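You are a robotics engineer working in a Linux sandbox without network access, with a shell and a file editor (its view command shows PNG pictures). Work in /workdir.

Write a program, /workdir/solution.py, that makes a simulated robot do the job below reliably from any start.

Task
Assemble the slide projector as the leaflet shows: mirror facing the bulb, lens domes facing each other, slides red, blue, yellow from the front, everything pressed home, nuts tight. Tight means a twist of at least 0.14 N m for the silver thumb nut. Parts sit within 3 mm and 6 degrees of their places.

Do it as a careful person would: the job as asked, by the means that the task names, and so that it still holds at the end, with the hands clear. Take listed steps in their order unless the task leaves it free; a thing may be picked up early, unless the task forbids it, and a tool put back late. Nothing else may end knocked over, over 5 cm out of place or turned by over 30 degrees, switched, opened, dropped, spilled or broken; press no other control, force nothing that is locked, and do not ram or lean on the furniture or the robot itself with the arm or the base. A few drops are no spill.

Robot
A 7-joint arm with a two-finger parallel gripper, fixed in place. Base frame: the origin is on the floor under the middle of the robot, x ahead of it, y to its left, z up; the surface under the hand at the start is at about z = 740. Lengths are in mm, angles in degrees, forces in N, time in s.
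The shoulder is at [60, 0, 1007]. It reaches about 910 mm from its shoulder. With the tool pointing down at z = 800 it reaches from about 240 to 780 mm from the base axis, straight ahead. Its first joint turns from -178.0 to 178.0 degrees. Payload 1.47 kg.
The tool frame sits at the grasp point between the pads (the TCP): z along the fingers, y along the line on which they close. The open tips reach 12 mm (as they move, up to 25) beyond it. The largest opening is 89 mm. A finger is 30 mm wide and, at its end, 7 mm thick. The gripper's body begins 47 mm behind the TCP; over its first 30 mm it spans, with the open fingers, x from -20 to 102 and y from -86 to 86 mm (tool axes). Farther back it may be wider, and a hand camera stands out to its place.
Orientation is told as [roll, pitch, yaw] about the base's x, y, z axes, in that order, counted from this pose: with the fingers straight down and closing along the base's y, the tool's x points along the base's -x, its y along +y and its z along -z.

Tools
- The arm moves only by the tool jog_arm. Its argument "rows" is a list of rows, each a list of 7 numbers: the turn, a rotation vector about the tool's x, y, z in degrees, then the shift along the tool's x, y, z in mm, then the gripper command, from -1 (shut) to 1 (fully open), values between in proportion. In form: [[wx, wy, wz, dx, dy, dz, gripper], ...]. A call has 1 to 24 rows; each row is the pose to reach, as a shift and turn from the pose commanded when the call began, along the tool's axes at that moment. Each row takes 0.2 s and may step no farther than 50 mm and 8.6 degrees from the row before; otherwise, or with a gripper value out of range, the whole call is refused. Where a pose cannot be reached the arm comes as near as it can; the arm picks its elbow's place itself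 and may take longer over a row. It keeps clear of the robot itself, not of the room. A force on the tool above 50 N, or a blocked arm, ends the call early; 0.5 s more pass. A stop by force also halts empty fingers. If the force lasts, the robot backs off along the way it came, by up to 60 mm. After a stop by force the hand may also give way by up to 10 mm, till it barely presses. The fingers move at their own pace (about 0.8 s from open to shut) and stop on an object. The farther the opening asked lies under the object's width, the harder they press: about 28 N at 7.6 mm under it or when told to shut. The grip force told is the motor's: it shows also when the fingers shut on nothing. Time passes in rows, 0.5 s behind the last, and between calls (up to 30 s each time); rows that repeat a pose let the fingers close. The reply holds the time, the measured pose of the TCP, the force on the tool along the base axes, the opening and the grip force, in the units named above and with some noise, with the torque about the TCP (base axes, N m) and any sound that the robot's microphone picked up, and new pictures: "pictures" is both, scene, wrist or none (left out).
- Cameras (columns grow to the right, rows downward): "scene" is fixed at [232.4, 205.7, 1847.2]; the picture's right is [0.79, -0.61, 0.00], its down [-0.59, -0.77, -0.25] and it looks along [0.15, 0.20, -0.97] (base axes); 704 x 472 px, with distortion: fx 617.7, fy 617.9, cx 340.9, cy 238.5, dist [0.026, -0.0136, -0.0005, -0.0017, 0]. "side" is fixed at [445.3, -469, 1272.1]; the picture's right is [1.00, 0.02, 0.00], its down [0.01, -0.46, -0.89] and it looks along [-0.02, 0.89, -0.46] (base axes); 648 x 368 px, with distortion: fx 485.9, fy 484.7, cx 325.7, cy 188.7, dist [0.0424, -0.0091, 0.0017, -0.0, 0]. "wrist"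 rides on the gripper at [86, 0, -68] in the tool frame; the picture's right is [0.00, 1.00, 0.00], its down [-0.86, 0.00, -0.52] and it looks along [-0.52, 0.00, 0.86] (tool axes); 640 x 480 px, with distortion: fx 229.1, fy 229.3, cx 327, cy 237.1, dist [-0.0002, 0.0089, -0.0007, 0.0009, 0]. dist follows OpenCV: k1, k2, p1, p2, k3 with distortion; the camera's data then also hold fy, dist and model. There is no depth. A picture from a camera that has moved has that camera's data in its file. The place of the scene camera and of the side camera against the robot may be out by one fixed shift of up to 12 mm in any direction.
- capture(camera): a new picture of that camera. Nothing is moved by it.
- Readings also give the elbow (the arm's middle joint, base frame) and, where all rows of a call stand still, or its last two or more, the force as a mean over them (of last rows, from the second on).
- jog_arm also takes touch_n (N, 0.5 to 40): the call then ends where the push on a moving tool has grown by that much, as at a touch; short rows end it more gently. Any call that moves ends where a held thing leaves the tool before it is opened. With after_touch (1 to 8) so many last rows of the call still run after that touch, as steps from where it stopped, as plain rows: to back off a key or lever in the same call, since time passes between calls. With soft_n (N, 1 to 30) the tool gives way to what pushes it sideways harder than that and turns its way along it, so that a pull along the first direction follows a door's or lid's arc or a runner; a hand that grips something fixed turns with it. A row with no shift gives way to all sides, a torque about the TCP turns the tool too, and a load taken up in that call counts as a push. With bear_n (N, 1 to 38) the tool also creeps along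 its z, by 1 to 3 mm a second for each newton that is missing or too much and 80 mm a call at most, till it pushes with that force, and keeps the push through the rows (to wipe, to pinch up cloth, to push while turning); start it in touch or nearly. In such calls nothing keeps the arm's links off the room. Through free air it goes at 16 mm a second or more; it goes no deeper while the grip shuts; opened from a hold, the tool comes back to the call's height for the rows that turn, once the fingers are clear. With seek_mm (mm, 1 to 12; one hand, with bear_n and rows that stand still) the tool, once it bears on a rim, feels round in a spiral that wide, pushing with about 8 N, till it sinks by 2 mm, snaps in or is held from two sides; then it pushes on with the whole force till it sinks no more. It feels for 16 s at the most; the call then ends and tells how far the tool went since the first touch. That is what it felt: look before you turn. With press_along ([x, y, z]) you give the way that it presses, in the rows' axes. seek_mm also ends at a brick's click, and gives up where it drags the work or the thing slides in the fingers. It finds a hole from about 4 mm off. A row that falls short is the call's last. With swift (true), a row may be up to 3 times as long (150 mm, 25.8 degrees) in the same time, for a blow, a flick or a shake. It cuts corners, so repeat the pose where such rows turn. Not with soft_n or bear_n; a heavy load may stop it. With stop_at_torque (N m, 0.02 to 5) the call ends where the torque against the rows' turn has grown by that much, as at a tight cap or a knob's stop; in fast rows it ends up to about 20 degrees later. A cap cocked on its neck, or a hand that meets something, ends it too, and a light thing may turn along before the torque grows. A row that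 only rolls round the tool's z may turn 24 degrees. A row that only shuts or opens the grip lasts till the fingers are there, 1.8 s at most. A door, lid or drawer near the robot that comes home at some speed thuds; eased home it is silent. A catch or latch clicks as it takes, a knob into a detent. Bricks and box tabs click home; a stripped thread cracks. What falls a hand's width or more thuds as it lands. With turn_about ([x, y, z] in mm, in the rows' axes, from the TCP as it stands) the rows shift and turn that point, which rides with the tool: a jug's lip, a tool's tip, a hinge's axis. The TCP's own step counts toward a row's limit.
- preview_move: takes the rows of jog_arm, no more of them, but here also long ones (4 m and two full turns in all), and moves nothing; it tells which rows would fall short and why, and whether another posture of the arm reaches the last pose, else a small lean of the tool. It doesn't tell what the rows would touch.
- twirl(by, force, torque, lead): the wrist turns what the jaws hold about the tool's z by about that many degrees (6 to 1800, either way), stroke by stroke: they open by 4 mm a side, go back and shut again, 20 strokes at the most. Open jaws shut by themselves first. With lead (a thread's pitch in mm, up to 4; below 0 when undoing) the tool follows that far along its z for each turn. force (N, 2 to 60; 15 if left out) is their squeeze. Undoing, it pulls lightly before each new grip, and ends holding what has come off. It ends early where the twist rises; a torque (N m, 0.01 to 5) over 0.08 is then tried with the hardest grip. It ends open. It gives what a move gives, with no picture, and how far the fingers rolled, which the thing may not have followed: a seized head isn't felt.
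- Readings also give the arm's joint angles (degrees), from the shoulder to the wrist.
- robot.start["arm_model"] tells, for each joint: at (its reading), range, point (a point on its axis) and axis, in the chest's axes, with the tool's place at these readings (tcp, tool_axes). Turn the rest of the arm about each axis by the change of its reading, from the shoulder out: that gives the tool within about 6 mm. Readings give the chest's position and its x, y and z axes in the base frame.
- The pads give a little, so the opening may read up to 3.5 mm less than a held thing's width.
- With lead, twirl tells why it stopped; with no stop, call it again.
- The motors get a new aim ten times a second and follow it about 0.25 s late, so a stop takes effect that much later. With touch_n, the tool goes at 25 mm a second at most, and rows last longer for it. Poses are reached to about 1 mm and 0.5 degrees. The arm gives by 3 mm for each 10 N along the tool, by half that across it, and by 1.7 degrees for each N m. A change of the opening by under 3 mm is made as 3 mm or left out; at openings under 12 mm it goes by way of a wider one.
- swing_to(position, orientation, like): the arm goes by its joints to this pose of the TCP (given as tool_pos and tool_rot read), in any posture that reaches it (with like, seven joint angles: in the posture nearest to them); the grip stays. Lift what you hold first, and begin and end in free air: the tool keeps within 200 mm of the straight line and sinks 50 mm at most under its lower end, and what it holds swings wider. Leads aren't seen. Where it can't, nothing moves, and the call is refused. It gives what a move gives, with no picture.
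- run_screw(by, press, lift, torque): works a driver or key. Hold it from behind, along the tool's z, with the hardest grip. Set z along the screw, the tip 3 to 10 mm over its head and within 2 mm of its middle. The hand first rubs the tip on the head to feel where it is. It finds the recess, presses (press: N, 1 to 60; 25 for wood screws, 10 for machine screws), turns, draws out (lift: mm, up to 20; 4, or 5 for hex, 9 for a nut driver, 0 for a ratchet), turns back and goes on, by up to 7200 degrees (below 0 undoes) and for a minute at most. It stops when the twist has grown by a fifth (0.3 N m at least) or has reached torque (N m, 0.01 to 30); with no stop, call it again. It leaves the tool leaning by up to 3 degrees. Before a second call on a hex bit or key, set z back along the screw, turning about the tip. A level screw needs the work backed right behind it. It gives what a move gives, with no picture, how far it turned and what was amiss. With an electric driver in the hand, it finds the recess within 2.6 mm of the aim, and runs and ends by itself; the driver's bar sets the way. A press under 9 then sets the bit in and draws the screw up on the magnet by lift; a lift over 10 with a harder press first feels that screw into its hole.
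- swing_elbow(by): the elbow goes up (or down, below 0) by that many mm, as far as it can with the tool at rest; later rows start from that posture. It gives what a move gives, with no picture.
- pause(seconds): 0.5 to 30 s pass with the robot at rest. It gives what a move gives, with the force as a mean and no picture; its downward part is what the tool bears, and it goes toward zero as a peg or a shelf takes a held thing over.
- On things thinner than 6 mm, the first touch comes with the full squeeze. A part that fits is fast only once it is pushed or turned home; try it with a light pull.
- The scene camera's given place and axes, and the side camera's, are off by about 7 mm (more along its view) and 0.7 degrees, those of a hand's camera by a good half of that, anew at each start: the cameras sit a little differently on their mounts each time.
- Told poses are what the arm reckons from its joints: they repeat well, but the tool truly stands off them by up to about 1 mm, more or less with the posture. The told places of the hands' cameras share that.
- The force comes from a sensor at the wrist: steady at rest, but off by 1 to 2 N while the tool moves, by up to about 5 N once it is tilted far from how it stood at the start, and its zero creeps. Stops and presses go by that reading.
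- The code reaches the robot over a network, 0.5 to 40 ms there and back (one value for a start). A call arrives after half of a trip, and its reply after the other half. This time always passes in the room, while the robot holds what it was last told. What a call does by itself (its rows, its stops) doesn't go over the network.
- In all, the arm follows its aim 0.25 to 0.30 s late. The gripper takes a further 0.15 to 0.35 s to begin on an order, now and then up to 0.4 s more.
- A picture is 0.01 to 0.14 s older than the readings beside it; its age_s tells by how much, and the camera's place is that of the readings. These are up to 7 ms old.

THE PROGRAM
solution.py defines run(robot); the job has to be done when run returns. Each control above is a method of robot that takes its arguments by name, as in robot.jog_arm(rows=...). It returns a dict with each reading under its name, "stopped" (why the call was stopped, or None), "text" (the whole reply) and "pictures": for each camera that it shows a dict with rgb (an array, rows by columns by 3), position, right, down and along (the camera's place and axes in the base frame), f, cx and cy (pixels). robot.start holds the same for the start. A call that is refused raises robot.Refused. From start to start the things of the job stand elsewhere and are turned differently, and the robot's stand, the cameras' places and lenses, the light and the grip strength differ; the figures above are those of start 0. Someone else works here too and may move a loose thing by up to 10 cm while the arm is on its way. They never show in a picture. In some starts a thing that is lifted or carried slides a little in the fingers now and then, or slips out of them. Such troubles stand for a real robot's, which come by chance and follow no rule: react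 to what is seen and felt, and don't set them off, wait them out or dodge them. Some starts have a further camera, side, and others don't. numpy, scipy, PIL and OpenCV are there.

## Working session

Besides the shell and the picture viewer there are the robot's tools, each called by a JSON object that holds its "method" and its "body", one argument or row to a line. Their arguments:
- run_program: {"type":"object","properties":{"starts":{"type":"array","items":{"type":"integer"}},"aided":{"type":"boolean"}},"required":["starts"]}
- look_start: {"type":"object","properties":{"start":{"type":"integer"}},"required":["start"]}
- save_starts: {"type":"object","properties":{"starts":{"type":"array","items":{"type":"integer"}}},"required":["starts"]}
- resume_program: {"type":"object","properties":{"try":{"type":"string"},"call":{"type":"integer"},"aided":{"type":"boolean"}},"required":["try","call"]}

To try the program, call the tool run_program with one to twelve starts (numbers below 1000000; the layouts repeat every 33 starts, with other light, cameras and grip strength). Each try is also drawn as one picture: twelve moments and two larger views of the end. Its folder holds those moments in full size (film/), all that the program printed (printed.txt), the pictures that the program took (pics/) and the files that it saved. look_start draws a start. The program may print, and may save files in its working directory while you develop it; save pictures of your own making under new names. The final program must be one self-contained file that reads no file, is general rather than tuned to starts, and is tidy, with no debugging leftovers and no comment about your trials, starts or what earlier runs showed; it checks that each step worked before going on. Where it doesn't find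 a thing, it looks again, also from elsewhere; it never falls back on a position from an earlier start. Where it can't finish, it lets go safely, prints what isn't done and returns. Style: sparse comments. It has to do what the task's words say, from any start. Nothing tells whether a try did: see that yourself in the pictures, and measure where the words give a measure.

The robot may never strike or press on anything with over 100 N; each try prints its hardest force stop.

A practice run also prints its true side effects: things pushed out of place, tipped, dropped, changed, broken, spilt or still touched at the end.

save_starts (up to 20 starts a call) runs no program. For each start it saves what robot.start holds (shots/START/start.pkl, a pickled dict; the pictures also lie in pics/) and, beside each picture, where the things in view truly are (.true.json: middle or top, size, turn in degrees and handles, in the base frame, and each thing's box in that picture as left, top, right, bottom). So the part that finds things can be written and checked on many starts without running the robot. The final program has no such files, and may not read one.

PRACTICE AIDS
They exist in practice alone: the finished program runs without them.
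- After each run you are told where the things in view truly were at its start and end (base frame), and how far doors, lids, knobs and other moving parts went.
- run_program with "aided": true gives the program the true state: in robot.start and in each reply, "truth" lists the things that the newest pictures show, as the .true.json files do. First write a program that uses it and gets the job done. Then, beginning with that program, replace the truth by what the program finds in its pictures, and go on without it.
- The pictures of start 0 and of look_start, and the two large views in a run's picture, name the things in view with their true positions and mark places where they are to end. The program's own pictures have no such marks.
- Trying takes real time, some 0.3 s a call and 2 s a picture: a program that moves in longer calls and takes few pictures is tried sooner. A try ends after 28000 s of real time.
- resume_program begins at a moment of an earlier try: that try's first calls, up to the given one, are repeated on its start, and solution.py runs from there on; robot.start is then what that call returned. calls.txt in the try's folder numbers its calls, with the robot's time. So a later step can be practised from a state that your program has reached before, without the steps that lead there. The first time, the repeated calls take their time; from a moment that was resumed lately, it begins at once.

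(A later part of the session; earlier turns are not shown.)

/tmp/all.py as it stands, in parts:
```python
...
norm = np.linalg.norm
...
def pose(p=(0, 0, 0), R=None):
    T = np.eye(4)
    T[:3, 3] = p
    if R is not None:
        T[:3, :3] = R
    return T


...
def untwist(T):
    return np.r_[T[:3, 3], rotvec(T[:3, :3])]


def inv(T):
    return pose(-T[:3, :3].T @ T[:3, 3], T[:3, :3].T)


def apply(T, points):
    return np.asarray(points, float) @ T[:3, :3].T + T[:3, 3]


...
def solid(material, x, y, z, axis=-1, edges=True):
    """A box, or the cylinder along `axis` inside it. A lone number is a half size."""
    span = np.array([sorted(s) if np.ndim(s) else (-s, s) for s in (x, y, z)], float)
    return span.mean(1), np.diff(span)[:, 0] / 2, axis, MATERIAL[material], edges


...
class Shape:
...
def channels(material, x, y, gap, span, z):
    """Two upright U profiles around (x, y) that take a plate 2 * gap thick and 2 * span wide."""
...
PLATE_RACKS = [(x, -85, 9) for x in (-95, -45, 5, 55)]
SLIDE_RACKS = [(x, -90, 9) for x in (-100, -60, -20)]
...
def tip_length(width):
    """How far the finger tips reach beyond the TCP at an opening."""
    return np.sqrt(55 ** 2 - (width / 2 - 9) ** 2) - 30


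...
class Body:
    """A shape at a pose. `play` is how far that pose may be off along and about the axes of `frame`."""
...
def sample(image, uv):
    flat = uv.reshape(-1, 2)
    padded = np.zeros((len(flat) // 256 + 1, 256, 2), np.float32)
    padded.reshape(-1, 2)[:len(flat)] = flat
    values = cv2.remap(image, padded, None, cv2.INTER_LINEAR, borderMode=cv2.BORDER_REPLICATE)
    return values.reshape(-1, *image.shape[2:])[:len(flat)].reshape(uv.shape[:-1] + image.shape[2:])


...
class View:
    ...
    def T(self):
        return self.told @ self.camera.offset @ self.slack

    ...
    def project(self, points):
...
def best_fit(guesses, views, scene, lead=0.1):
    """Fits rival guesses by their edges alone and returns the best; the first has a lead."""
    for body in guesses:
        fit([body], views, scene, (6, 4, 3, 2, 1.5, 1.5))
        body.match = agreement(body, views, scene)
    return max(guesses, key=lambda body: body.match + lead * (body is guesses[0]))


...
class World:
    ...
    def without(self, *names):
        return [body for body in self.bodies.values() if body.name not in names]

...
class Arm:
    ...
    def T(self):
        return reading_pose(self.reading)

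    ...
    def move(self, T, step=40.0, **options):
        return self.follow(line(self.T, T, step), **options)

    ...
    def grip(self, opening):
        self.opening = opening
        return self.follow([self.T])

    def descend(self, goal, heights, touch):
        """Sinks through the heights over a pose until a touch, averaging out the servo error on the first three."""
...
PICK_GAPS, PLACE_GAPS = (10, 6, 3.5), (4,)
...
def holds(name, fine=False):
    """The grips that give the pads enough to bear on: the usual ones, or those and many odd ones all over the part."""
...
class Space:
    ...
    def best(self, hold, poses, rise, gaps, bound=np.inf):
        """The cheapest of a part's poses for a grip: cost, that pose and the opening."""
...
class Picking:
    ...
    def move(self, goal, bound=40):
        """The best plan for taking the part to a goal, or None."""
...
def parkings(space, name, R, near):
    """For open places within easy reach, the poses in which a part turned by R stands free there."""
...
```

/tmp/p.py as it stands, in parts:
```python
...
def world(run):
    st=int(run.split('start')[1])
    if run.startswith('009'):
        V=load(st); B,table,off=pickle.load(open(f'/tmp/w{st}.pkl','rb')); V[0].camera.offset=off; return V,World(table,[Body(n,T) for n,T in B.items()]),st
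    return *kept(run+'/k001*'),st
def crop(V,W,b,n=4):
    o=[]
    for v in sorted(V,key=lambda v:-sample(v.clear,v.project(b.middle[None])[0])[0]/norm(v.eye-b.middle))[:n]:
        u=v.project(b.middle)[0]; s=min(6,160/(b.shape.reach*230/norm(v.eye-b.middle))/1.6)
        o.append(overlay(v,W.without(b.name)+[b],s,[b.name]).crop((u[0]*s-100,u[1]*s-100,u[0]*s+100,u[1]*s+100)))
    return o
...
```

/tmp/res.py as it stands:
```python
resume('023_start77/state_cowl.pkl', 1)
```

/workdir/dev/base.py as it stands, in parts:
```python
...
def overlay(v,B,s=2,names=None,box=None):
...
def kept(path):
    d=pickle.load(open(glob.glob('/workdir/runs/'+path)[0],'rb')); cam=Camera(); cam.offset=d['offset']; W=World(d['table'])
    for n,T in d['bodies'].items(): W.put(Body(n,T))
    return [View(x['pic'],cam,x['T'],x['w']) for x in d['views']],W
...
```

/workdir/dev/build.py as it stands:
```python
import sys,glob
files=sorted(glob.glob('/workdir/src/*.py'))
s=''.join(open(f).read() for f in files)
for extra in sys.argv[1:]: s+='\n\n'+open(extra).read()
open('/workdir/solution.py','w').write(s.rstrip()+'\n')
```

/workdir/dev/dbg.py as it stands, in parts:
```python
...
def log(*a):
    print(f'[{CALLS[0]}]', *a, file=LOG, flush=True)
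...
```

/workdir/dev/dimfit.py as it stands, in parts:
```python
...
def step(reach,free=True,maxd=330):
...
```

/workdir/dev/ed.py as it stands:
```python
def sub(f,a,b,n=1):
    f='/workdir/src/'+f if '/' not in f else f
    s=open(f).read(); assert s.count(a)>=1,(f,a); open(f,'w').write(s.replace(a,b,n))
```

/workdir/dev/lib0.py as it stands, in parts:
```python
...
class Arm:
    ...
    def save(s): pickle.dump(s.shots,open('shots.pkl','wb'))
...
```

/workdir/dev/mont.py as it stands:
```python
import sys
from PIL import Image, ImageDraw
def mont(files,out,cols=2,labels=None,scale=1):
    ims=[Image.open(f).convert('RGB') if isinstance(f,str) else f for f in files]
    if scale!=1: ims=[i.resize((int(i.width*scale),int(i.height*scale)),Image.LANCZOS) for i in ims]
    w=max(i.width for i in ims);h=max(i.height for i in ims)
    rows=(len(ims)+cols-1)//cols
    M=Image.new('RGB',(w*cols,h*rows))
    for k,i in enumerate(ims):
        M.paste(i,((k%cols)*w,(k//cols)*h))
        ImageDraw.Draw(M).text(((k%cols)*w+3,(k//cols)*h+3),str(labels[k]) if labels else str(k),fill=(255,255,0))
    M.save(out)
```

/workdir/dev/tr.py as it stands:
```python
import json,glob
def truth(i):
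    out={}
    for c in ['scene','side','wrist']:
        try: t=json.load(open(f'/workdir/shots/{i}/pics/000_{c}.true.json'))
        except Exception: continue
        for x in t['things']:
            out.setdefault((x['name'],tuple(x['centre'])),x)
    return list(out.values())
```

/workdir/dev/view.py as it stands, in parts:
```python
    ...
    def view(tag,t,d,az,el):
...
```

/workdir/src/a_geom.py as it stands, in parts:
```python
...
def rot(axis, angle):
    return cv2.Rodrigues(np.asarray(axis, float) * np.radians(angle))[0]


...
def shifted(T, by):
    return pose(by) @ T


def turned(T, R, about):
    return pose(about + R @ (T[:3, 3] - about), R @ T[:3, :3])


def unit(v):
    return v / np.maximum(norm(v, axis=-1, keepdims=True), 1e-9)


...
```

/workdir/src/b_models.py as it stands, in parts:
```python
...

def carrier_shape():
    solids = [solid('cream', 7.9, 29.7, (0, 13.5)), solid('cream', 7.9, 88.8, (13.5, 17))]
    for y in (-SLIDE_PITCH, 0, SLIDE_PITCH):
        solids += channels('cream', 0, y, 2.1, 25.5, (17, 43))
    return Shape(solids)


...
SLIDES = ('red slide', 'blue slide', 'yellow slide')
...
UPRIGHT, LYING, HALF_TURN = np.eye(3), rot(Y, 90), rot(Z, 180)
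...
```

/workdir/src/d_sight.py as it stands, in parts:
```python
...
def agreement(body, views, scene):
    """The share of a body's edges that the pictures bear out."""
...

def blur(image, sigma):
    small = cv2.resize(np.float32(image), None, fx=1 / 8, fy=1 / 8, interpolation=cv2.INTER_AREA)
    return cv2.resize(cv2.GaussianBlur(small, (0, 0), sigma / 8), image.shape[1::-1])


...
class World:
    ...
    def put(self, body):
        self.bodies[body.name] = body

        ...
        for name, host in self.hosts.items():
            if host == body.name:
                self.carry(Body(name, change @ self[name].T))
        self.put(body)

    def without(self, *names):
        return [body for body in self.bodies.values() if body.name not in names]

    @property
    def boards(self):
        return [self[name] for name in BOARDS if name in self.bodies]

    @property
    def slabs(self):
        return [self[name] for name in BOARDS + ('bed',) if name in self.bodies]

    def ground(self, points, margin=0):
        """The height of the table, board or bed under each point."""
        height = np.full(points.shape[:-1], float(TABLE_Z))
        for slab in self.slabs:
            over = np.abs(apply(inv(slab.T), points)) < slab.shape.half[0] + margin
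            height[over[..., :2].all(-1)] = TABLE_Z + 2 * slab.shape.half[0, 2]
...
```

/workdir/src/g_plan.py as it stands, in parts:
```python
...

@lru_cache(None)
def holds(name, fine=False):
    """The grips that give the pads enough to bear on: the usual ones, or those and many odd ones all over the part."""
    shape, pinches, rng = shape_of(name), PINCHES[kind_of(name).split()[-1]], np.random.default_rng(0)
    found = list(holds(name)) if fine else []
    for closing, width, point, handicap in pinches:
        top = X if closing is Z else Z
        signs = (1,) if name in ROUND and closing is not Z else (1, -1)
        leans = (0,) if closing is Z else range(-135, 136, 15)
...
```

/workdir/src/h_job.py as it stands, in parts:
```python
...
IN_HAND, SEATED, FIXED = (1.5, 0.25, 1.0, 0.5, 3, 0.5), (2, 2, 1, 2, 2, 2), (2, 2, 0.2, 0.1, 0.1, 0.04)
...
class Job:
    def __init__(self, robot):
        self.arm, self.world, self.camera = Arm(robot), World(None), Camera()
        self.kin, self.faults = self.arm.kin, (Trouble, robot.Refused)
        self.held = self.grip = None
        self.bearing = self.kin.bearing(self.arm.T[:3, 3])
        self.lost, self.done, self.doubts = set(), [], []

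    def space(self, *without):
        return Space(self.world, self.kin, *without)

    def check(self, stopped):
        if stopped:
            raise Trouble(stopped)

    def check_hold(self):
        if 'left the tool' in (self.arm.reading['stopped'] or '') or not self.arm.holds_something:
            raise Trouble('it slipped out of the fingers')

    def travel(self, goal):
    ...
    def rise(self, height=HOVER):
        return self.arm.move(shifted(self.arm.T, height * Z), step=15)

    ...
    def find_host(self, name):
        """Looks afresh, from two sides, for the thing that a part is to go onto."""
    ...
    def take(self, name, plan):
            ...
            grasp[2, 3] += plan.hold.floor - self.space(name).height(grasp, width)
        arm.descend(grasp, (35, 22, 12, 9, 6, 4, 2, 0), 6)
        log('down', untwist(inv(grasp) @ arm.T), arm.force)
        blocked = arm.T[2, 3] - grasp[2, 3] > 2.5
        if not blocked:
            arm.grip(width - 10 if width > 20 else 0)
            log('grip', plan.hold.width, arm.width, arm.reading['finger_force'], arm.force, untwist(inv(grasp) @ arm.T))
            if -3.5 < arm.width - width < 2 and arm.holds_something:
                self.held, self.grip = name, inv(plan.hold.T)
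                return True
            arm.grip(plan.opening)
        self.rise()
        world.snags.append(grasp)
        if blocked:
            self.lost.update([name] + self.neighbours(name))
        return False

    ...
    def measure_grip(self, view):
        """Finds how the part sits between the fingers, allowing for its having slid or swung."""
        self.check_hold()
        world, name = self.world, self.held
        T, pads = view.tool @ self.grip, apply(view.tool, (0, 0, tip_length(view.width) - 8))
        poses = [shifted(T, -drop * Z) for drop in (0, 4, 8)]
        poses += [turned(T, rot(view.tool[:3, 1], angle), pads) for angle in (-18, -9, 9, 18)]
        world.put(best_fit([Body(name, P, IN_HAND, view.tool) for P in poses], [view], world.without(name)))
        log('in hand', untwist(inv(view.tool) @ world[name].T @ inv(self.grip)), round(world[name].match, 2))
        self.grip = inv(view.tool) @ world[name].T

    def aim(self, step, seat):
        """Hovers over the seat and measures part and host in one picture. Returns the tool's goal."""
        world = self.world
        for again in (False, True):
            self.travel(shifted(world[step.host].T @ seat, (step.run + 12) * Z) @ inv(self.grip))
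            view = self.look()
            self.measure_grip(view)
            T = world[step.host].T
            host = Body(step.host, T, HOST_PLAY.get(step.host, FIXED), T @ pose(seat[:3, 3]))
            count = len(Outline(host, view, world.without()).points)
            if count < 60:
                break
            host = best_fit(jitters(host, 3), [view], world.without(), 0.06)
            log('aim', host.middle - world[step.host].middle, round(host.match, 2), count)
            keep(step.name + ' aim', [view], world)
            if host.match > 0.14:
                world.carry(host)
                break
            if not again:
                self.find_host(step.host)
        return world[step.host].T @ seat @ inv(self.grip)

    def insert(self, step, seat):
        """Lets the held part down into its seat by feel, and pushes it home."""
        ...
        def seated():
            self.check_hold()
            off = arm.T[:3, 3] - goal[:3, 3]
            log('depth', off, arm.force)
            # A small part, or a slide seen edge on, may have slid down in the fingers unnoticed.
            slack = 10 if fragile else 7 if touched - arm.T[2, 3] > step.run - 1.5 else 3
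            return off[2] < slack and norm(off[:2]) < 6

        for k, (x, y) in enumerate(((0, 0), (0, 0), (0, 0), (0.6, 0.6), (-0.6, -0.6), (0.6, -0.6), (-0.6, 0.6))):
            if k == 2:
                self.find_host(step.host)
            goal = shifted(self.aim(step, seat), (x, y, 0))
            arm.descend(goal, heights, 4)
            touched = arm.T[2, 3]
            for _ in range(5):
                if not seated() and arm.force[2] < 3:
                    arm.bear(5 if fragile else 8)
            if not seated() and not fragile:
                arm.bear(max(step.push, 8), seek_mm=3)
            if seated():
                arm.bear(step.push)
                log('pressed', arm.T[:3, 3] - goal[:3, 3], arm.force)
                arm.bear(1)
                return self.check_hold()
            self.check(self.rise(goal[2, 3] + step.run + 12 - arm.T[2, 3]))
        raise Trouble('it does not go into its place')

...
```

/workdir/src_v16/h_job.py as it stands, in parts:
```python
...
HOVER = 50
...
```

```bash
cd /workdir && cat > dev/sl5.py <<'E'
exec(open('/workdir/dev/base.py').read())
def corners_shape(m):
    return Shape([solid(m, 1.4, 24.8, (0, 50), edges=False)]+[solid(m,1.4,(s*24,s*24.8),(0,5)) for s in (-1,1)],0.6)
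for d in sorted(glob.glob('/workdir/runs/02[239]_start*')):
    out=[]
    for c in ('red','blue','yellow'):
      fs=sorted(glob.glob(f'{d}/k???_{c}_slide_aim.pkl'))
      for f in fs[:5]:
        V,W=kept(f[len('/workdir/runs/'):]); v=V[0]; n=c+' slide'
        g=min((inv(h.T) for h in holds(n) if abs(h.T[1,3])<1e-3 and abs(h.T[2,3]-55.4)<1.2 or abs(h.T[2,2])<.99),key=lambda g:norm(untwist(inv(v.tool@g)@W[n].T)*(1,1,1,3,3,3))+20*(abs(g[2,2])<.99))
        sh=corners_shape(c)
        b=best_fit([Body(n,v.tool@g@pose((0,y,0)),(1.5,0.25,0.01,0.5,0.01,0.01),v.tool,sh) for y in (0,-4,4)],[v],W.without(n))
        side=np.sign(apply(inv(b.T),v.eye)[1])
        new=apply(inv(v.tool@g)@b.T,(0,side*24.8,0)); old=apply(inv(v.tool@g)@W[n].T,(0,side*24.8,0)); 
        out.append('%s %4.1f %4.1f (%.2f) old %4.1f %4.1f'%(c[:3],new[1]*side-24.8,new[0],b.match,old[1]*side-24.8-old[2]/2,old[0]))
    print(d[-3:],' | '.join(out))
E
python3 dev/sl5.py; sed -n '/== blue slide/,/== yellow/p' runs/022_start62/log.txt | sed -E 's/ +/ /g' | uniq | grep -v travel | cut -c1-120
```

```text
t31 red  0.0  0.2 (0.72) old  0.0  0.2 | blu -0.9  0.0 (0.70) old -0.8  0.1 | yel -0.6 -0.1 (0.70) old -0.6 -0.0
t32 red -1.2  0.3 (0.69) old -1.1  0.3 | blu -0.9  0.1 (0.63) old -0.9  0.2 | yel -0.6  0.3 (0.64) old -0.5  0.5
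t61 red -0.4  0.3 (0.71) old -0.4  0.4 | blu  0.2  0.4 (0.70) old  0.2  0.5 | yel  0.5  0.2 (0.67) old  0.5  0.2
t62 red -1.5 -0.1 (0.63) old -1.6  0.0 | blu -1.4  0.2 (0.64) old -1.4  0.2 | blu -1.2 -0.0 (0.65) old -1.4  0.1 | blu -1.3  0.1 (0.64) old -1.4  0.2 | blu -1.2  0.1 (0.65) old -1.3 -0.0 | blu -1.5  0.0 (0.64) old -1.6  0.0 | yel -0.8 -0.3 (0.61) old -0.8 -0.3
t66 red -0.0 -0.2 (0.69) old  0.3 -0.2 | blu  0.2  0.1 (0.68) old  0.2  0.2 | yel  0.1 -0.1 (0.67) old  0.1 -0.0
t67 red -0.7  0.2 (0.54) old -0.8  0.3 | blu -0.3  0.2 (0.60) old -0.4  0.2 | blu -0.4  0.1 (0.55) old -0.5  0.2 | yel -1.2  0.4 (0.59) old -1.1  0.4
t68 
t69 red -1.3  0.2 (0.65) old -1.3  0.3 | blu -0.4  0.2 (0.60) old -0.4  0.2 | yel -1.1 -0.0 (0.66) old -1.0 -0.0
t72 red -0.6  0.1 (0.67) old -0.5  0.1 | blu -4.2  0.1 (0.65) old -4.2  0.1 | blu -4.1  0.1 (0.62) old -4.1  0.2 | blu -3.9 -0.0 (0.62) old -3.8 -0.1 | blu -4.0  0.0 (0.61) old -3.9  0.1 | blu -4.7  0.3 (0.60) old -4.6  0.3 | yel -3.8  0.1 (0.47) old  0.4  0.1
t73 
t75 red -0.7  0.0 (0.68) old -0.8  0.1 | blu -0.6  0.1 (0.67) old -0.7  0.1 | yel -0.5  0.3 (0.62) old -0.4  0.4
t77 red -0.1  0.1 (0.69) old -0.1  0.2 | blu -0.2  0.2 (0.68) old -0.1  0.2 | yel -0.0 -0.1 (0.56) old  0.0 -0.1
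t79 red -0.8 -0.2 (0.70) old -0.7 -0.2 | blu -1.0  0.1 (0.66) old -0.9  0.2 | yel -1.2  0.3 (0.64) old -1.2  0.3
t82 red -0.4  0.1 (0.67) old -0.2  0.2 | blu -0.8 -0.1 (0.69) old -0.8 -0.2 | yel -0.0  0.2 (0.66) old -0.0  0.3
101 blu  1.8 -0.0 (0.68) old  1.6 -0.0 | blu  1.7  0.1 (0.68) old  1.8  0.2 | blu  1.7  0.2 (0.68) old  1.8  0.2 | blu  1.8 -0.0 (0.68) old  1.9 -0.0 | blu  1.7  0.3 (0.67) old  1.8  0.3 | yel -1.1  0.2 (0.69) old -1.1  0.3
106 red -0.9  0.1 (0.64) old -0.9  0.1 | blu -0.4  0.2 (0.64) old -0.4  0.3 | yel -0.5  0.1 (0.64) old -0.5  0.1
t70 red -1.2 -0.0 (0.66) old -1.2 -0.0 | blu -1.2  0.2 (0.65) old  0.3  0.2 | yel -0.3  0.1 (0.66) old -0.2  0.1
t74 red -0.7  0.4 (0.60) old -0.8  0.6 | blu -0.5  0.4 (0.64) old -0.5  0.4 | yel -0.0  0.2 (0.62) old  0.1  0.3
t76 red  0.0 -0.3 (0.67) old  0.1 -0.2 | blu -0.0  0.3 (0.64) old  0.0  0.5 | yel  0.1  0.1 (0.65) old  0.2  0.2
t85 red -0.9  0.2 (0.70) old -0.7  0.3 | blu -0.6  0.3 (0.67) old -0.3  0.3 | yel -1.0  0.1 (0.65) old -0.7  0.2
t86 red -1.3  0.2 (0.65) old -1.3  0.2 | blu -0.6  0.2 (0.65) old -0.6  0.2 | yel -0.0  0.3 (0.60) old -0.0  0.3
t87 red -0.9  0.3 (0.55) old -2.4  0.5 | red -1.0  0.3 (0.59) old -3.3  0.3 | red -1.0  0.2 (0.61) old -4.0  0.1 | red -1.5  0.1 (0.56) old -4.8 -0.0 | red -1.4 -0.0 (0.62) old -4.9 -0.4
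[353] == blue slide
[353] take blue slide 2.4 3 23 [0, 0]
[355] spot blue slide [ 0.15 -0.23 0.01 0.07 0.09 0.24] [0.62 0.65]
[359] down [ 0.43 0.67 0.23 0.22 -0.12 0.16] [ 0.3 0.3 -0.8]
[360] grip 3 2.9 25.2 [ 0.2 0.3 -0.8] [ 0.43 0.67 0.23 0.22 -0.12 0.16]
[363] in hand [-0.45 0.11 -0.06 -0.05 -1.23 0.19] 0.75
[363] aim [0.82 0.55 0.05] 0.53 190
[367] depth [ 0.67 0.44 25.41] [ 0.3 0.2 -0.1]
[368] depth [ 0.97 0.64 25.11] [-0.4 -0.3 5.4]
[371] in hand [ 0.02 -0.02 0.03 0.15 0.01 -0.03] 0.78
[371] aim [0.12 0.13 0.05] 0.51 181
[375] depth [ 1.09 0.45 25.42] [0.5 0.4 0. ]
[376] depth [ 1.59 0.95 25.12] [-0.2 -0.2 5.6]
[382] remeasure bed [ 1.25 1.38 -0.02] 0.29
[382] remeasure carrier [-1.23 -1.02 -0.16] 0.48
[384] in hand [-0.03 0.06 0.05 -0.01 -0. 0.11] 0.71
[384] aim [ 0.05 -0.19 -0. ] 0.51 185
[388] depth [ 0.48 0.38 24.95] [0.4 0.2 0.4]
[389] depth [ 0.88 0.58 24.75] [-0.2 0. 5.6]
[392] in hand [ 0.03 -0.03 0.04 0.12 0.03 -0.04] 0.78
[392] aim [0.25 0.15 0.01] 0.52 178
[396] depth [ 0.41 0.11 24.9 ] [0.4 0. 0.4]
[397] depth [ 1.11 0.81 24.8 ] [-0.3 -0.2 5.1]
[400] in hand [-0.08 0.01 0.03 -0.03 -0.32 0.01] 0.76
[400] aim [-0.36 -0.21 0. ] 0.47 174
[404] depth [-0.09 0.17 0.77] [0.4 0.3 0.2]
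[405] pressed [0.31 0.57 0.47] [-2.4 -2.4 10.2]
[409] verify [0.13 0.24 0.06] [-0.16 0.18 0.55] 0.66
[409] == yellow slide
```

```bash
cd /workdir && cat > /tmp/e.py <<'E'
import sys; sys.path.insert(0,'/workdir/dev')
from ed import sub
sub('b_models.py','''def carrier_shape():''','''@lru_cache(None)
def slide_corners_shape(material):
    """A slide of whose edges only the lower corners count; blur makes it look a little short."""
    corners = [solid(material, 1.4, (s * 23.7, s * 24.5), (0, 5)) for s in (-1, 1)]
    return Shape([solid(material, 1.4, 24.5, (0, 50), edges=False)] + corners, 0.6)


def carrier_shape():''')
sub('d_sight.py','''def blur(image, sigma):''','''def fit_edge_on(name, T, view, scene):
    """Shifts a held slide, which shows as a mere stripe, until its lower corner lies where that stripe ends."""
    shape, side = slide_corners_shape(name.split()[0]), np.sign(apply(inv(T), view.eye)[1])
    shifts = side * np.arange(-14, 14, 0.1)
    lines = [(x, side * shape.size[1] / 2 + shift, 0) for x in (-4, 0, 4) for shift in shifts]
    left, middle, right = sample(view.lab, view.project(apply(T, lines))[0])[:, 1:].reshape(3, -1, 2)
    tint = middle - (left + right) / 2
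    strength = np.maximum(tint @ unit(tint[:20].mean(0)), 0)
    shift = shifts[12 + np.argmax(strength[:-24] - strength[24:])]
    body = Body(name, T @ pose(shift * Y), (2, 0.25, 0.01, 0.5, 0.01, 0.01), view.tool, shape)
    return best_fit([body], [view], scene)


def blur(image, sigma):''')
sub('h_job.py','''        T, pads = view.tool @ self.grip, apply(view.tool, (0, 0, tip_length(view.width) - 8))
        poses = [shifted(T, -drop * Z) for drop in (0, 4, 8)]
        poses += [turned(T, rot(view.tool[:3, 1], angle), pads) for angle in (-18, -9, 9, 18)]
        world.put(best_fit([Body(name, P, IN_HAND, view.tool) for P in poses], [view], world.without(name)))
        log('in hand', untwist(inv(view.tool) @ world[name].T @ inv(self.grip)), round(world[name].match, 2))
        self.grip = inv(view.tool) @ world[name].T
''','''        T, pads = view.tool @ self.grip, apply(view.tool, (0, 0, tip_length(view.width) - 8))
        if self.edge_on:
            body = fit_edge_on(name, T, view, world.without(name))
        else:
            poses = [shifted(T, -drop * Z) for drop in (0, 4, 8)]
            poses += [turned(T, rot(view.tool[:3, 1], angle), pads) for angle in (-18, -9, 9, 18)]
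            body = best_fit([Body(name, P, IN_HAND, view.tool) for P in poses], [view], world.without(name))
        log('in hand', untwist(inv(view.tool) @ body.T @ inv(self.grip)), round(body.match, 2))
        world.put(Body(name, body.T))
        self.grip = inv(view.tool) @ body.T

    def square_up(self):
        """Stands the held slide on the table between loosened fingers, so that it sits straight in them again."""
        arm, space = self.arm, self.space(self.held)
        for poses in itertools.islice(parkings(space, self.held, UPRIGHT, arm.T[:3, 3]), 6):
            target = space.best(self.hold, poses, HOVER, PLACE_GAPS)[1]
            if target is not None:
                grasp = target @ self.hold.T
                self.travel(shifted(grasp, 35 * Z))
                arm.descend(grasp, (28, 24, *np.arange(20, -4, -1.5)), 3)
                self.check_hold()
                log('square', (arm.T - grasp)[:3, 3], arm.force)
                arm.grip(12)
                arm.move(grasp, step=2, touch_n=4)
                arm.grip(0)
                log('squared', (arm.T - grasp)[:3, 3], arm.force, arm.width)
                self.grip = inv(self.hold.T)
                return self.check(self.rise(35))
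''')
sub('h_job.py','''        self.held = self.grip = None
''','''        self.held = self.hold = self.grip = None
''')
sub('h_job.py','''self.held, self.grip = name, inv(plan.hold.T)''','''self.held, self.hold, self.grip = name, plan.hold, inv(plan.hold.T)''')
sub('h_job.py','''    def space(self, *without):''','''    @property
    def edge_on(self):
        """Whether the hand holds a slide by its faces; the camera then can't tell how it has slid or swung."""
        return self.held in SLIDES and self.hold.width < 10

    def space(self, *without):''')
sub('h_job.py','''        for k, (x, y) in enumerate(((0, 0), (0, 0), (0, 0), (0.6, 0.6), (-0.6, -0.6), (0.6, -0.6), (-0.6, 0.6))):
            if k == 2:
                self.find_host(step.host)
            goal = shifted(self.aim(step, seat), (x, y, 0))
''','''        for k, (x, y) in enumerate(((0, 0), (0, 0), (0, 0), (0.6, 0.6), (-0.6, -0.6), (0.6, -0.6), (-0.6, 0.6))):
            if k == 2:
                self.find_host(step.host)
            goal = self.aim(step, shifted(seat, (x, 2 * y if fragile else y, 0)))
''')
sub('h_job.py','''            self.check(self.rise(goal[2, 3] + step.run + 12 - arm.T[2, 3]))
''','''            over_rim = arm.T[2, 3] - goal[2, 3] - step.run
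            self.check(self.rise(12 - min(over_rim, 0)))
            if self.edge_on and k % 2 == 0 and (abs(over_rim) > 2.5 or k == 4):
                self.square_up()
''')
E
python3 /tmp/e.py && grep -n "def put" -A8 src/d_sight.py && grep -n "def shifted" -A5 src/a_geom.py && grep -h "== blue slide\|== red slide" runs/029_start87/log.txt runs/029_start101/log.txt runs/023_start72/log.txt runs/022_start62/log.txt; sed -n '/== blue slide/,/== yellow/p' runs/023_start72/log.txt | sed -E 's/ +/ /g' | uniq | grep -v travel | cut -c1-120 | head -20
```

```text
229:    def put(self, body):
230-        self.bodies[body.name] = body
231-
232-    def carry(self, body):
233-        """Updates a body, and with it everything that sits on it."""
234-        change = body.T @ inv(self[body.name].T)
235-        for name, host in self.hosts.items():
236-            if host == body.name:
237-                self.carry(Body(name, change @ self[name].T))
56:def shifted(T, by):
57-    return pose(by) @ T
58-
59-
60-def turned(T, R, about):
61-    return pose(about + R @ (T[:3, 3] - about), R @ T[:3, :3])
[315] == red slide
[364] == red slide
[383] == blue slide
[356] == red slide
[375] == blue slide
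[334] == red slide
[353] == blue slide
[375] == blue slide
[375] take blue slide 2.4 3 23 [0, 0]
[377] spot blue slide [2.99 2.88 0.01 0.07 0.08 0.27] [0.15 0.52]
[377] take blue slide 2.4 3 23 [0, 0]
[379] spot blue slide [ 0.16 -0.29 0.01 -0.14 -0.14 0.55] [0.14 0.61]
[383] down [-0.49 -0.21 -0.21 -0.11 -0.08 -0.07] [ 0.1 -0.1 0.9]
[384] grip 3 2.7 25.1 [-0.3 0.4 0.9] [-0.49 -0.35 -0.12 -0.11 -0.08 0.03]
[387] in hand [ 2.58 0.02 0.21 -0.11 -8.43 0.03] 0.78
[387] aim [0.12 0.08 0.02] 0.48 158
[391] depth [ 0.6 -0.12 22.97] [-0.3 -0.3 1. ]
[392] depth [ 1.1 0.58 22.97] [-0.8 -0.5 5.3]
[395] in hand [-0.09 0.02 0.02 -0.03 0.16 0.04] 0.79
[395] aim [ 0.66 -0. 0.02] 0.47 124
[399] depth [-0.54 0.09 16.62] [ 0.5 -0.1 1.4]
[400] depth [-0.34 0.29 16.62] [-0.3 -0.8 4.5]
[406] remeasure bed [ 0.23 0.72 -0.01] 0.32
[406] remeasure carrier [-0.21 -0.5 0.38] 0.5
[409] in hand [ 0.01 -0.11 0.01 0.1 0.33 -0.19] 0.77
[409] aim [-0.12 -0.35 -0.01] 0.46 120
[413] depth [ 0.46 -0.13 22.65] [ 0.2 -0.2 1.2]
```

```bash
cd /workdir && python3 - <<'E'
import sys; sys.path.insert(0,'/workdir/dev')
from ed import sub
sub('h_job.py','if self.edge_on and k % 2 == 0 and (abs(over_rim) > 2.5 or k == 4):','if self.edge_on and (abs(over_rim) > 2.5 or k == 3):')
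E
sed -n '/== red slide/,$p' runs/029_start87/log.txt | sed -E 's/ +/ /g' | uniq | grep -E "depth|TROUBLE|in hand" | sed -n '22,50p' | cut -c1-90
echo "resume('023_start72/state_blue_slide.pkl', 2)" > /tmp/res.py; python3 dev/build.py dev/dbg.py /tmp/res.py
```

```text
[384] TROUBLE it does not go into its place
[388] in hand [ 0.28 -0.03 0. 0.03 0.55 -0.01] 0.65
[390] depth [-0.38 -0.02 20.6 ] [-0.8 0. 0.5]
[391] depth [ 0.02 -0.02 20.6 ] [-2.3 -0.7 4. ]
[394] in hand [ 0.09 0.03 0.01 -0.12 0.1 0.07] 0.66
[396] depth [-0.02 -0.37 20.77] [-0.8 -0.2 0.5]
[397] depth [ 0.18 -0.47 20.77] [-2.3 -1. 4. ]
[405] in hand [ 0.23 -0.02 0. 0.01 0.44 0.01] 0.63
[407] depth [ 0.31 -0.09 20.69] [-1. -0.2 1. ]
[408] depth [ 0.51 -0.09 20.69] [-2.4 -1. 4.5]
[411] in hand [ 0.14 -0.02 -0.01 0.03 0.19 0.05] 0.66
[413] depth [ 0.5 0.3 20.44] [-0.7 -0.6 0.6]
[414] depth [ 0.5 0.3 20.34] [-2. -1.2 4.5]
[417] in hand [ 0.17 -0.02 -0.02 0.05 0.24 0.05] 0.68
[419] depth [ 0.46 0.1 21.03] [-0.1 -0.3 -0.3]
[420] depth [ 0.36 0.1 20.73] [-1.8 0. 3.9]
[423] in hand [ 0.11 0.02 -0.01 -0.07 0.07 0.1 ] 0.67
[425] depth [ 0.5 -0.13 20.99] [-0.8 -0.6 1. ]
[426] depth [ 0.6 -0.23 20.99] [-2.4 -1.4 4.8]
[429] in hand [ 0.12 0.01 -0.01 -0.02 0.14 0.1 ] 0.68
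[431] depth [-0.07 0.3 20.69] [-1.1 -0.6 0.9]
[432] depth [ 0.33 0.4 20.59] [-2.6 -1.5 4.5]
[433] TROUBLE it does not go into its place
[437] in hand [ 0.39 -0.02 0.05 0.14 0.96 0.08] 0.7
[439] depth [ 0.02 0.33 21.07] [-0.7 -0.9 0.8]
[440] depth [ 0.12 0.23 21.07] [-2.7 -1.4 4.7]
[443] in hand [ 0.42 0.02 0.09 -0.06 0.93 0.15] 0.71
[445] depth [-0.06 0.11 21.45] [-1. -0.1 0.6]
[446] depth [-0.06 0.41 20.35] [-2.4 0.4 4.4]
```

{"method": "resume_program", "body": {
  "try": "023_start72",
  "call": 375
}}

```text
start 72: the program ran to its end; ended at 1109 s after 42 calls; force stops 0; side effects: none; picture: runs/030_start72/film.png
truly, at the start (base frame, mm): projector bed middle [414.0, 267.0, 788.0], turned 57.0 degrees; black-framed mirror middle [38.0, 464.0, 779.0], turned -45.0 degrees; condenser lens middle [4.0, 497.0, 779.0], turned -45.0 degrees; condenser lens middle [76.0, 427.0, 779.0], turned -45.0 degrees; green heat filter middle [109.0, 394.0, 779.0], turned -45.0 degrees; red lamp house middle [179.0, 620.0, 797.0], turned -108.0 degrees; cream slide carrier middle [564.0, 170.0, 770.0], turned -45.0 degrees; red glass slide middle [494.0, 49.0, 774.0], turned -45.0 degrees; blue glass slide middle [522.0, 21.0, 774.0], turned -45.0 degrees; yellow glass slide middle [466.0, 77.0, 774.0], turned -45.0 degrees; black lens barrel middle [649.0, 157.0, 774.0], turned 112.0 degrees; brass strap middle [593.0, 64.0, 761.0], turned -45.0 degrees; projector bulb middle [260.0, 368.0, 752.0], turned -2.0 degrees; black chimney cowl middle [189.0, 471.0, 759.0], turned -153.0 degrees; cream tilt knob middle [758.0, 29.0, 749.0], turned 148.0 degrees; silver thumb nut middle [565.0, -28.0, 755.0], turned -45.0 degrees
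truly, at the end (base frame, mm): projector bed middle [414.0, 267.0, 788.0], turned 57.0 degrees; black-framed mirror middle [339.0, 150.0, 796.0], turned 57.0 degrees; condenser lens middle [378.0, 212.0, 796.0], turned 57.0 degrees; condenser lens middle [406.0, 254.0, 796.0], turned -123.0 degrees; green heat filter middle [392.0, 233.0, 796.0], turned -123.0 degrees; red lamp house middle [373.0, 203.0, 808.0], turned 57.0 degrees; cream slide carrier middle [429.0, 291.0, 781.0], turned 57.0 degrees; red glass slide middle [478.0, 259.0, 802.0], turned -123.0 degrees; blue glass slide middle [429.0, 291.0, 802.0], turned -124.0 degrees; yellow glass slide middle [381.0, 322.0, 802.0], turned -123.0 degrees; black lens barrel middle [469.0, 352.0, 795.0], turned 57.0 degrees; brass strap middle [466.0, 346.0, 821.0], turned -123.0 degrees; projector bulb middle [358.0, 180.0, 797.0], turned -113.0 degrees; black chimney cowl middle [358.0, 180.0, 856.0], turned 177.0 degrees; cream tilt knob middle [531.0, 358.0, 773.0], turned -104.0 degrees; silver thumb nut middle [434.0, 366.0, 831.0], turned -24.0 degrees
The projector is assembled.
```

```bash
cd /workdir && sed -E 's/ +/ /g' runs/030_start72/log.txt | uniq | grep -v travel | cut -c1-130; echo "resume('029_start101/state_blue_slide.pkl', 1)" > /tmp/res.py; python3 dev/build.py dev/dbg.py /tmp/res.py
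```

```text
[375] == blue slide
[375] take blue slide 2.4 3 23 [0, 0]
[377] spot blue slide [ 3.43 2.9 0.01 -0.07 -0.06 0.73] [0.14 0.57]
[377] take blue slide 2.4 3 23 [0, 0]
[379] spot blue slide [-0.94 -0.31 0.01 0.15 0.19 -0.74] [0.22 0.59]
[383] down [ 0.52 0.13 0.49 -0.14 -0.15 0. ] [0.1 0.1 0.8]
[384] grip 3 2.7 25.2 [0.3 0.1 0.7] [ 0.38 0.14 -0.61 -0.14 -0.15 0. ]
[387] in hand [-4.04 0.01 -0. -0.02 -0. 0. ] 0.64
[387] aim [0.26 0.32 0.03] 0.47 157
[391] depth [0.29 0.21 1.09] [-0.2 -0.4 1. ]
[392] pressed [0.79 0.61 0.79] [-1.8 -1.4 9.7]
[396] verify [ 0.12 -0.03 0.08] [ 0.77 -0.51 -0.31] 0.74
[396] == yellow slide
[396] take yellow slide 2.4 3 23 [0, 0]
[398] spot yellow slide [ 0.08 -0. 0.01 -0.15 -0.14 0.25] [0.96 0.68]
[402] down [ 0.17 0.54 -0.42 -0.24 0.15 -0.24] [0. 0. 0.6]
[403] grip 3 2.7 25.3 [-0.1 0.2 0.5] [ 0.32 0.26 -0.42 -0.24 0.15 0.26]
[406] in hand [-0.24 0.03 0. -0.12 0. 0. ] 0.59
[406] aim [ 0.19 -0.19 0.03] 0.43 183
[410] depth [0.74 0.1 0.61] [-0.1 0.1 1. ]
[411] pressed [0.34 0.5 0.41] [ 0.4 -0.6 4.2]
[415] verify [-0.85 -1.07 0.13] [ 0.17 0.06 -0.19] 0.69
```

{"method": "resume_program", "body": {
  "try": "029_start101",
  "call": 383
}}

```text
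start 101: the program ran to its end; ended at 1024 s after 36 calls; force stops 0; side effects: none; picture: runs/031_start101/film.png
truly, at the start (base frame, mm): projector bed middle [556.0, 467.0, 788.0], turned 165.0 degrees; black-framed mirror middle [231.0, 671.0, 779.0], turned -46.0 degrees; condenser lens middle [199.0, 705.0, 779.0], turned -46.0 degrees; condenser lens middle [268.0, 633.0, 779.0], turned -46.0 degrees; green heat filter middle [300.0, 599.0, 779.0], turned -46.0 degrees; red lamp house middle [266.0, 808.0, 797.0], turned 43.0 degrees; cream slide carrier middle [714.0, 311.0, 770.0], turned -45.0 degrees; red glass slide middle [643.0, 191.0, 774.0], turned -45.0 degrees; blue glass slide middle [672.0, 163.0, 774.0], turned -45.0 degrees; yellow glass slide middle [615.0, 219.0, 774.0], turned -45.0 degrees; black lens barrel middle [858.0, 328.0, 765.0], turned -42.0 degrees; brass strap middle [742.0, 205.0, 761.0], turned -45.0 degrees; projector bulb middle [333.0, 565.0, 780.0], turned -46.0 degrees; black chimney cowl middle [370.0, 604.0, 759.0], turned 51.0 degrees; cream tilt knob middle [829.0, 97.0, 754.0], turned -161.0 degrees; silver thumb nut middle [730.0, 119.0, 755.0], turned 62.0 degrees
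truly, at the end (base frame, mm): projector bed middle [556.0, 466.0, 788.0], turned 165.0 degrees; black-framed mirror middle [690.0, 430.0, 796.0], turned 165.0 degrees; condenser lens middle [620.0, 449.0, 796.0], turned 165.0 degrees; condenser lens middle [572.0, 462.0, 796.0], turned -15.0 degrees; green heat filter middle [596.0, 456.0, 796.0], turned 165.0 degrees; red lamp house middle [629.0, 447.0, 808.0], turned 165.0 degrees; cream slide carrier middle [529.0, 474.0, 781.0], turned -15.0 degrees; red glass slide middle [544.0, 530.0, 802.0], turned -15.0 degrees; blue glass slide middle [529.0, 474.0, 802.0], turned -15.0 degrees; yellow glass slide middle [615.0, 219.0, 774.0], turned -45.0 degrees; black lens barrel middle [457.0, 493.0, 795.0], turned 165.0 degrees; brass strap middle [465.0, 491.0, 821.0], turned -15.0 degrees; projector bulb middle [656.0, 439.0, 797.0], turned -165.0 degrees; black chimney cowl middle [656.0, 439.0, 856.0], turned 79.0 degrees; cream tilt knob middle [434.0, 550.0, 773.0], turned -93.0 degrees; silver thumb nut middle [456.0, 455.0, 831.0], turned 82.0 degrees
The projector is assembled.
```

```bash
cd /workdir && sed -E 's/ +/ /g' runs/031_start101/log.txt | uniq | grep -v travel | cut -c1-130; echo "resume('029_start87/state_red_slide.pkl', 3)" > /tmp/res.py; python3 dev/build.py dev/dbg.py /tmp/res.py
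```

```text
[383] == blue slide
[383] take blue slide 2.4 3 23 [0, 0]
[385] spot blue slide [ 0.27 -0.32 0.02 -0.31 -0.3 0.15] [0.67 0.83]
[389] down [ 0.31 -0.23 -0.25 -0.01 0.06 -0.13] [ 0.5 -0.3 -1. ]
[390] grip 3 2.7 24.3 [ 0.2 -0.2 -1. ] [ 0.38 -0.3 -0.35 -0.01 0.06 -0.13]
[393] in hand [ 2.15 0.02 0. -0.06 0. 0. ] 0.68
[393] aim [-0.11 -0.05 0.02] 0.51 151
[395] depth [-0.5 0.18 31.97] [ 0.5 -0.1 -0.8]
[396] depth [ 0.3 0.88 31.97] [-0.5 -1.5 5. ]
[402] square [0.3 0.1 6.11] [ 0.6 -0.1 -0.4]
[405] squared [-0.8 0.4 -0.29] [ 0.2 -0.1 -0.8] 2.7
[408] in hand [ 0.43 0.01 0. -0.04 0. 0. ] 0.68
[408] aim [-0.18 0.3 0.03] 0.47 159
[412] depth [ 0.15 0.34 -0.07] [ 0.1 -0.1 0.1]
[413] pressed [ 0.55 0.74 -0.27] [-0.9 -1.5 9.7]
[417] verify [ 1.04 0.11 -0.02] [ 0.35 0.68 -0.03] 0.71
```

{"method": "resume_program", "body": {
  "try": "029_start87",
  "call": 315
}}

```text
start 87: the program ran to its end; ended at 953 s after 59 calls; force stops 0; side effects: none; picture: runs/032_start87/film.png
truly, at the start (base frame, mm): projector bed middle [363.0, 416.0, 788.0], turned -29.0 degrees; black-framed mirror middle [29.0, 650.0, 779.0], turned -50.0 degrees; condenser lens middle [-1.0, 686.0, 779.0], turned -50.0 degrees; condenser lens middle [64.0, 610.0, 779.0], turned -50.0 degrees; green heat filter middle [94.0, 574.0, 779.0], turned -50.0 degrees; red lamp house middle [189.0, 776.0, 797.0], turned -119.0 degrees; cream slide carrier middle [571.0, 311.0, 770.0], turned -45.0 degrees; red glass slide middle [500.0, 192.0, 774.0], turned -45.0 degrees; blue glass slide middle [528.0, 163.0, 774.0], turned -45.0 degrees; yellow glass slide middle [472.0, 220.0, 774.0], turned -45.0 degrees; black lens barrel middle [697.0, 358.0, 765.0], turned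 -57.0 degrees; brass strap middle [599.0, 205.0, 761.0], turned -45.0 degrees; projector bulb middle [125.0, 539.0, 780.0], turned -50.0 degrees; black chimney cowl middle [304.0, 674.0, 756.0], turned -107.0 degrees; cream tilt knob middle [722.0, 164.0, 758.0], turned -27.0 degrees; silver thumb nut middle [570.0, 113.0, 755.0], turned -45.0 degrees
truly, at the end (base frame, mm): projector bed middle [363.0, 416.0, 788.0], turned -29.0 degrees; black-framed mirror middle [241.0, 484.0, 796.0], turned -29.0 degrees; condenser lens middle [305.0, 449.0, 796.0], turned -29.0 degrees; condenser lens middle [349.0, 424.0, 796.0], turned 151.0 degrees; green heat filter middle [327.0, 436.0, 796.0], turned 151.0 degrees; red lamp house middle [296.0, 452.0, 808.0], turned -29.0 degrees; cream slide carrier middle [387.0, 403.0, 781.0], turned -29.0 degrees; red glass slide middle [359.0, 352.0, 802.0], turned -29.0 degrees; blue glass slide middle [387.0, 403.0, 802.0], turned -29.0 degrees; yellow glass slide middle [415.0, 454.0, 802.0], turned -29.0 degrees; black lens barrel middle [452.0, 367.0, 795.0], turned -29.0 degrees; brass strap middle [445.0, 371.0, 821.0], turned -29.0 degrees; projector bulb middle [272.0, 467.0, 797.0], turned -75.0 degrees; black chimney cowl middle [271.0, 466.0, 856.0], turned -71.0 degrees; cream tilt knob middle [461.0, 305.0, 773.0], turned -72.0 degrees; silver thumb nut middle [463.0, 403.0, 831.0], turned -85.0 degrees
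The projector is assembled.
```

```bash
cd /workdir && sed -E 's/ +/ /g' runs/032_start87/log.txt | uniq | grep -E "==|in hand|pressed|depth|verify|TROU" | cut -c1-130; cat > /tmp/t.py <<'E'
exec(open('/workdir/dev/base.py').read())
ims=[]
for p,names in (('029_start87/k051_red_slide_aim.pkl',['slides board','red slide']),('030_start72/k002_blue_slide.pkl',['blue slide'])):
    V,W=kept(p); ims.append(overlay(V[0],W.without('leaflet'),3,names=names).crop((610,350,1310,1050)))
out=Image.new('RGB',(1400,700))
for i,im in enumerate(ims): out.paste(im,(700*i,0))
out.save('/tmp/o.png')
E
python3 /tmp/t.py
```

```text
[315] == red slide
[325] in hand [-0.51 0.01 0. -0.04 0. 0. ] 0.57
[329] depth [0.81 0.7 1.98] [-0.3 -0.1 0.8]
[330] pressed [0.81 1. 1.78] [-0.5 0.1 5.2]
[334] verify [ 0.38 -0.3 0.06] [0.54 0.89 0.29] 0.67
[334] == blue slide
[344] in hand [-0.56 0.01 0. -0.03 0. 0. ] 0.62
[348] depth [0.26 0.09 0.85] [-0.3 -0.4 1. ]
[349] pressed [0.76 0.59 0.55] [-2.3 -3. 10.1]
[353] verify [-0.44 -0.41 0.15] [0.56 0.99 0.47] 0.47
[353] == yellow slide
[363] in hand [ 0.15 0.07 0. -0.26 0. 0. ] 0.61
[367] depth [0.35 0.69 0.51] [-0.7 -0.5 0.8]
[368] pressed [0.65 0.99 0.31] [-0.2 -0.4 5.7]
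[372] verify [-0.51 -0.05 0.14] [0.15 0.88 0.06] 0.58
```

View /tmp/o.png

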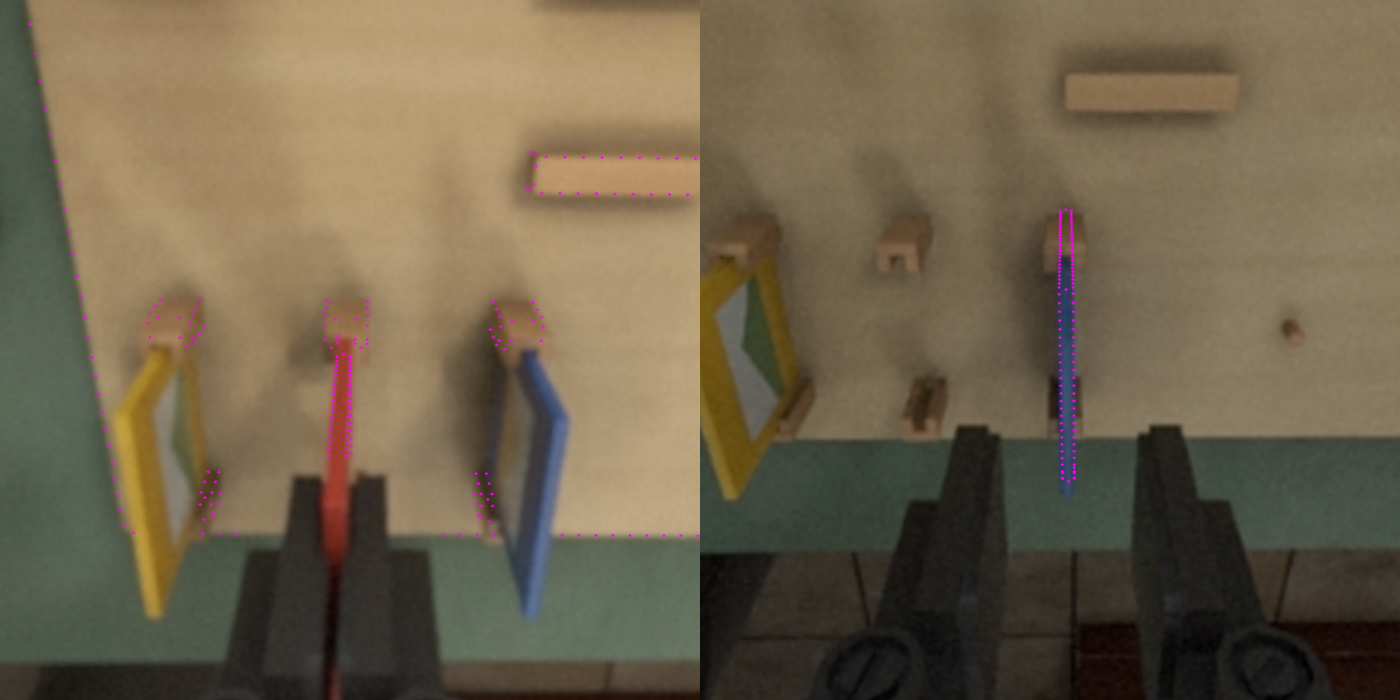

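```bash
cd /workdir && cat > /tmp/t.py <<'E'
exec(open('/workdir/dev/base.py').read())
for p in ('029_start87/k001_survey.pkl','029_start74/k001_survey.pkl','029_start101/k001_survey.pkl'):
    V,W=kept(p)
    for board,racks,gap,span in (('slides board',SLIDE_RACKS,2,25.8),('optics board',PLATE_RACKS,5,29),('slides board',[(-95,45,0)],9,31)):
        r=[]
        for h in range(18,38):
            sh=Shape([s for x,y,_ in racks for s in channels('rack',x,y,gap,span,(h-0.5,h))],1.5)
            r.append(agreement(Body('x',W[board].T,shape=sh),V,W.without('leaflet')))
        print(p[:12],board,gap,18+np.argmax(r),np.int32(np.array(r)*100))
E
python3 /tmp/t.py; grep -n "def judge" -A32 src/d_sight.py; grep -n "^def rivals" -A32 src/d_sight.py
```

```text
029_start87/ slides board 2 30 [27 25 22 20 17 17 17 18 21 23 25 27 29 29 25 20 17 15 15 14]
029_start87/ optics board 5 23 [ 8  9 11 15 20 23 21 19 16 14 12 12 11 10 11 11 12 11 10 10]
029_start87/ slides board 9 24 [ 4  9 11 14 14 14 14 13 10 10  9  8  7  6  6  6  6  6  6  7]
029_start74/ slides board 2 31 [24 23 21 20 19 20 20 20 22 22 24 27 29 29 27 22 19 17 15 14]
029_start74/ optics board 5 23 [10 11 12 15 20 24 22 19 16 15 14 13 13 12 12 11 11 12 12 11]
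029_start74/ slides board 9 19 [27 29 26 25 20 14 11  9  8  7  6  6  6  6  7  8  8  7  6  7]
029_start101 slides board 2 31 [25 22 19 19 19 21 21 21 22 23 24 27 31 34 32 28 24 22 19 18]
029_start101 optics board 5 24 [12 13 15 17 23 29 30 28 24 21 19 16 15 14 14 14 14 14 13 14]
029_start101 slides board 9 22 [16 18 19 20 20 19 17 15 13 12 12 11 10  9  8  9  9  8  9  9]
356:    def judge(self, bodies, evidence, reaches=(5, 3, 2, 1.5), bonus=lambda body: 0):
357-        """Fits rival guesses at one thing and returns the best, with its score."""
358-        views = [seen.view for seen in evidence]
359-        for body in bodies:
360-            showing = [view for view in views if view.shows(body)] or views
361-            scene = self.without(body.name)
362-            fit([body], showing, scene, reaches)
363-            colour = colour_scores(body.shape, body.T[:3, :3], body.T[None, :3, 3], evidence, 200)[0]
364-            body.match = agreement(body, showing, scene)
365-            body.score = body.match + 0.25 * np.clip(colour, -2, 1.5)
366-            body.scores = colour, body.match  # DEV
367-        return max(bodies, key=lambda body: body.score + bonus(body))
368-
369-    def evidence(self, views, *names):
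370-        return [Evidence(view, self.without(*names), self.table) for view in views]
371-
372-    def search(self, name, evidence, guesses=(), fallen=False, **region):
373-        """The best match for a loose part, resting level unless the pictures say otherwise."""
374-        ways = attitudes(name, fallen)
375-        board, homes = HOMES.get(kind_of(name), (None, []))
376-        bodies = [Body(name, self[board].T @ T, STILL) for T in homes] + list(guesses)
377-        for some in [[R] for R in ways] if fallen else [ways]:
378-            for T in self.candidates(name, evidence, some, count=2 + len(some), **region):
379-                bodies += self.settlings(name, T)
380-        if not bodies:
381-            return None
382-
383-        def bonus(body):
384-            return plausibility(body) - 0.2 * sum(norm(body.middle - p) < body.shape.reach / 2 for p in self.misses)
385-
386-        widest = max(5, shape_of(name).reach / 6)
387-        best = self.judge(bodies, evidence, (widest, widest * 0.6, 4, 3, 2, 1.5), bonus)
388-        up = max((R[2] for R in ways), key=lambda up: up @ best.T[2, :3])
187:def rivals(body):
188-    """A body, and the other poses in which it would have much the same outline."""
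189-    T, poses = body.T, [body.T]
190-    if body.name in ('barrel', 'bulb') and abs(T[2, 2]) < 0.7:
191-        poses.append(turned(T, rot(unit(Z - T[:3, 2] * T[2, 2]), 180), body.middle))
192-    if body.name == 'house':
193-        rolls = [turned(T, rot(T[:3, 0], angle), apply(T, body.shape.centre[0])) for angle in (90, 180, 270)]
194-        poses += [P for P in rolls if P[2, 2] > 0.7]
195-        poses += [P @ pose(R=HALF_TURN) for P in poses]
196-    return [Body(body.name, P, body.play) for P in poses]
197-
198-
199-def jitters(body, by=4):
200-    """A body, and further starts around it for a fit that may stick at a wrong edge."""
201-    axes = rot(Z, heading(body.T[:3, np.abs(body.T[2, :3]).argmin()]))
202-    return [Body(body.name, shifted(body.T, by * axes @ way), body.play, body.frame) for way in (0 * X, X, -X, Y, -Y)]
203-
204-
205-def nearest_twin(body, last):
206-    """Of the poses in which a plate looks much as it does, the one least turned from its last."""
207-    flips = (UPRIGHT, HALF_TURN) if body.name in TWO_WAY or abs(body.T[2, 0]) < 0.7 else (UPRIGHT,)
208-    twins = [body.T @ turned(np.eye(4), flip @ rot(X, angle), body.shape.middle * Z)
209-             for flip in flips for angle in range(0, 360, 90 if body.name in SLIDES else 180)]
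210-    return Body(body.name, min(twins, key=lambda T: norm(untwist(inv(last) @ T)[3:])))
211-
212-
213-def plausibility(body):
214-    """A bonus for resting level, the more so in the usual way."""
215-    return sum(0.04 * any(angle_between(R[2], body.T[2, :3]) < 1.5 for R in attitudes(body.name, fallen))
216-               for fallen in (False, True))
217-
218-
219-class World:
```

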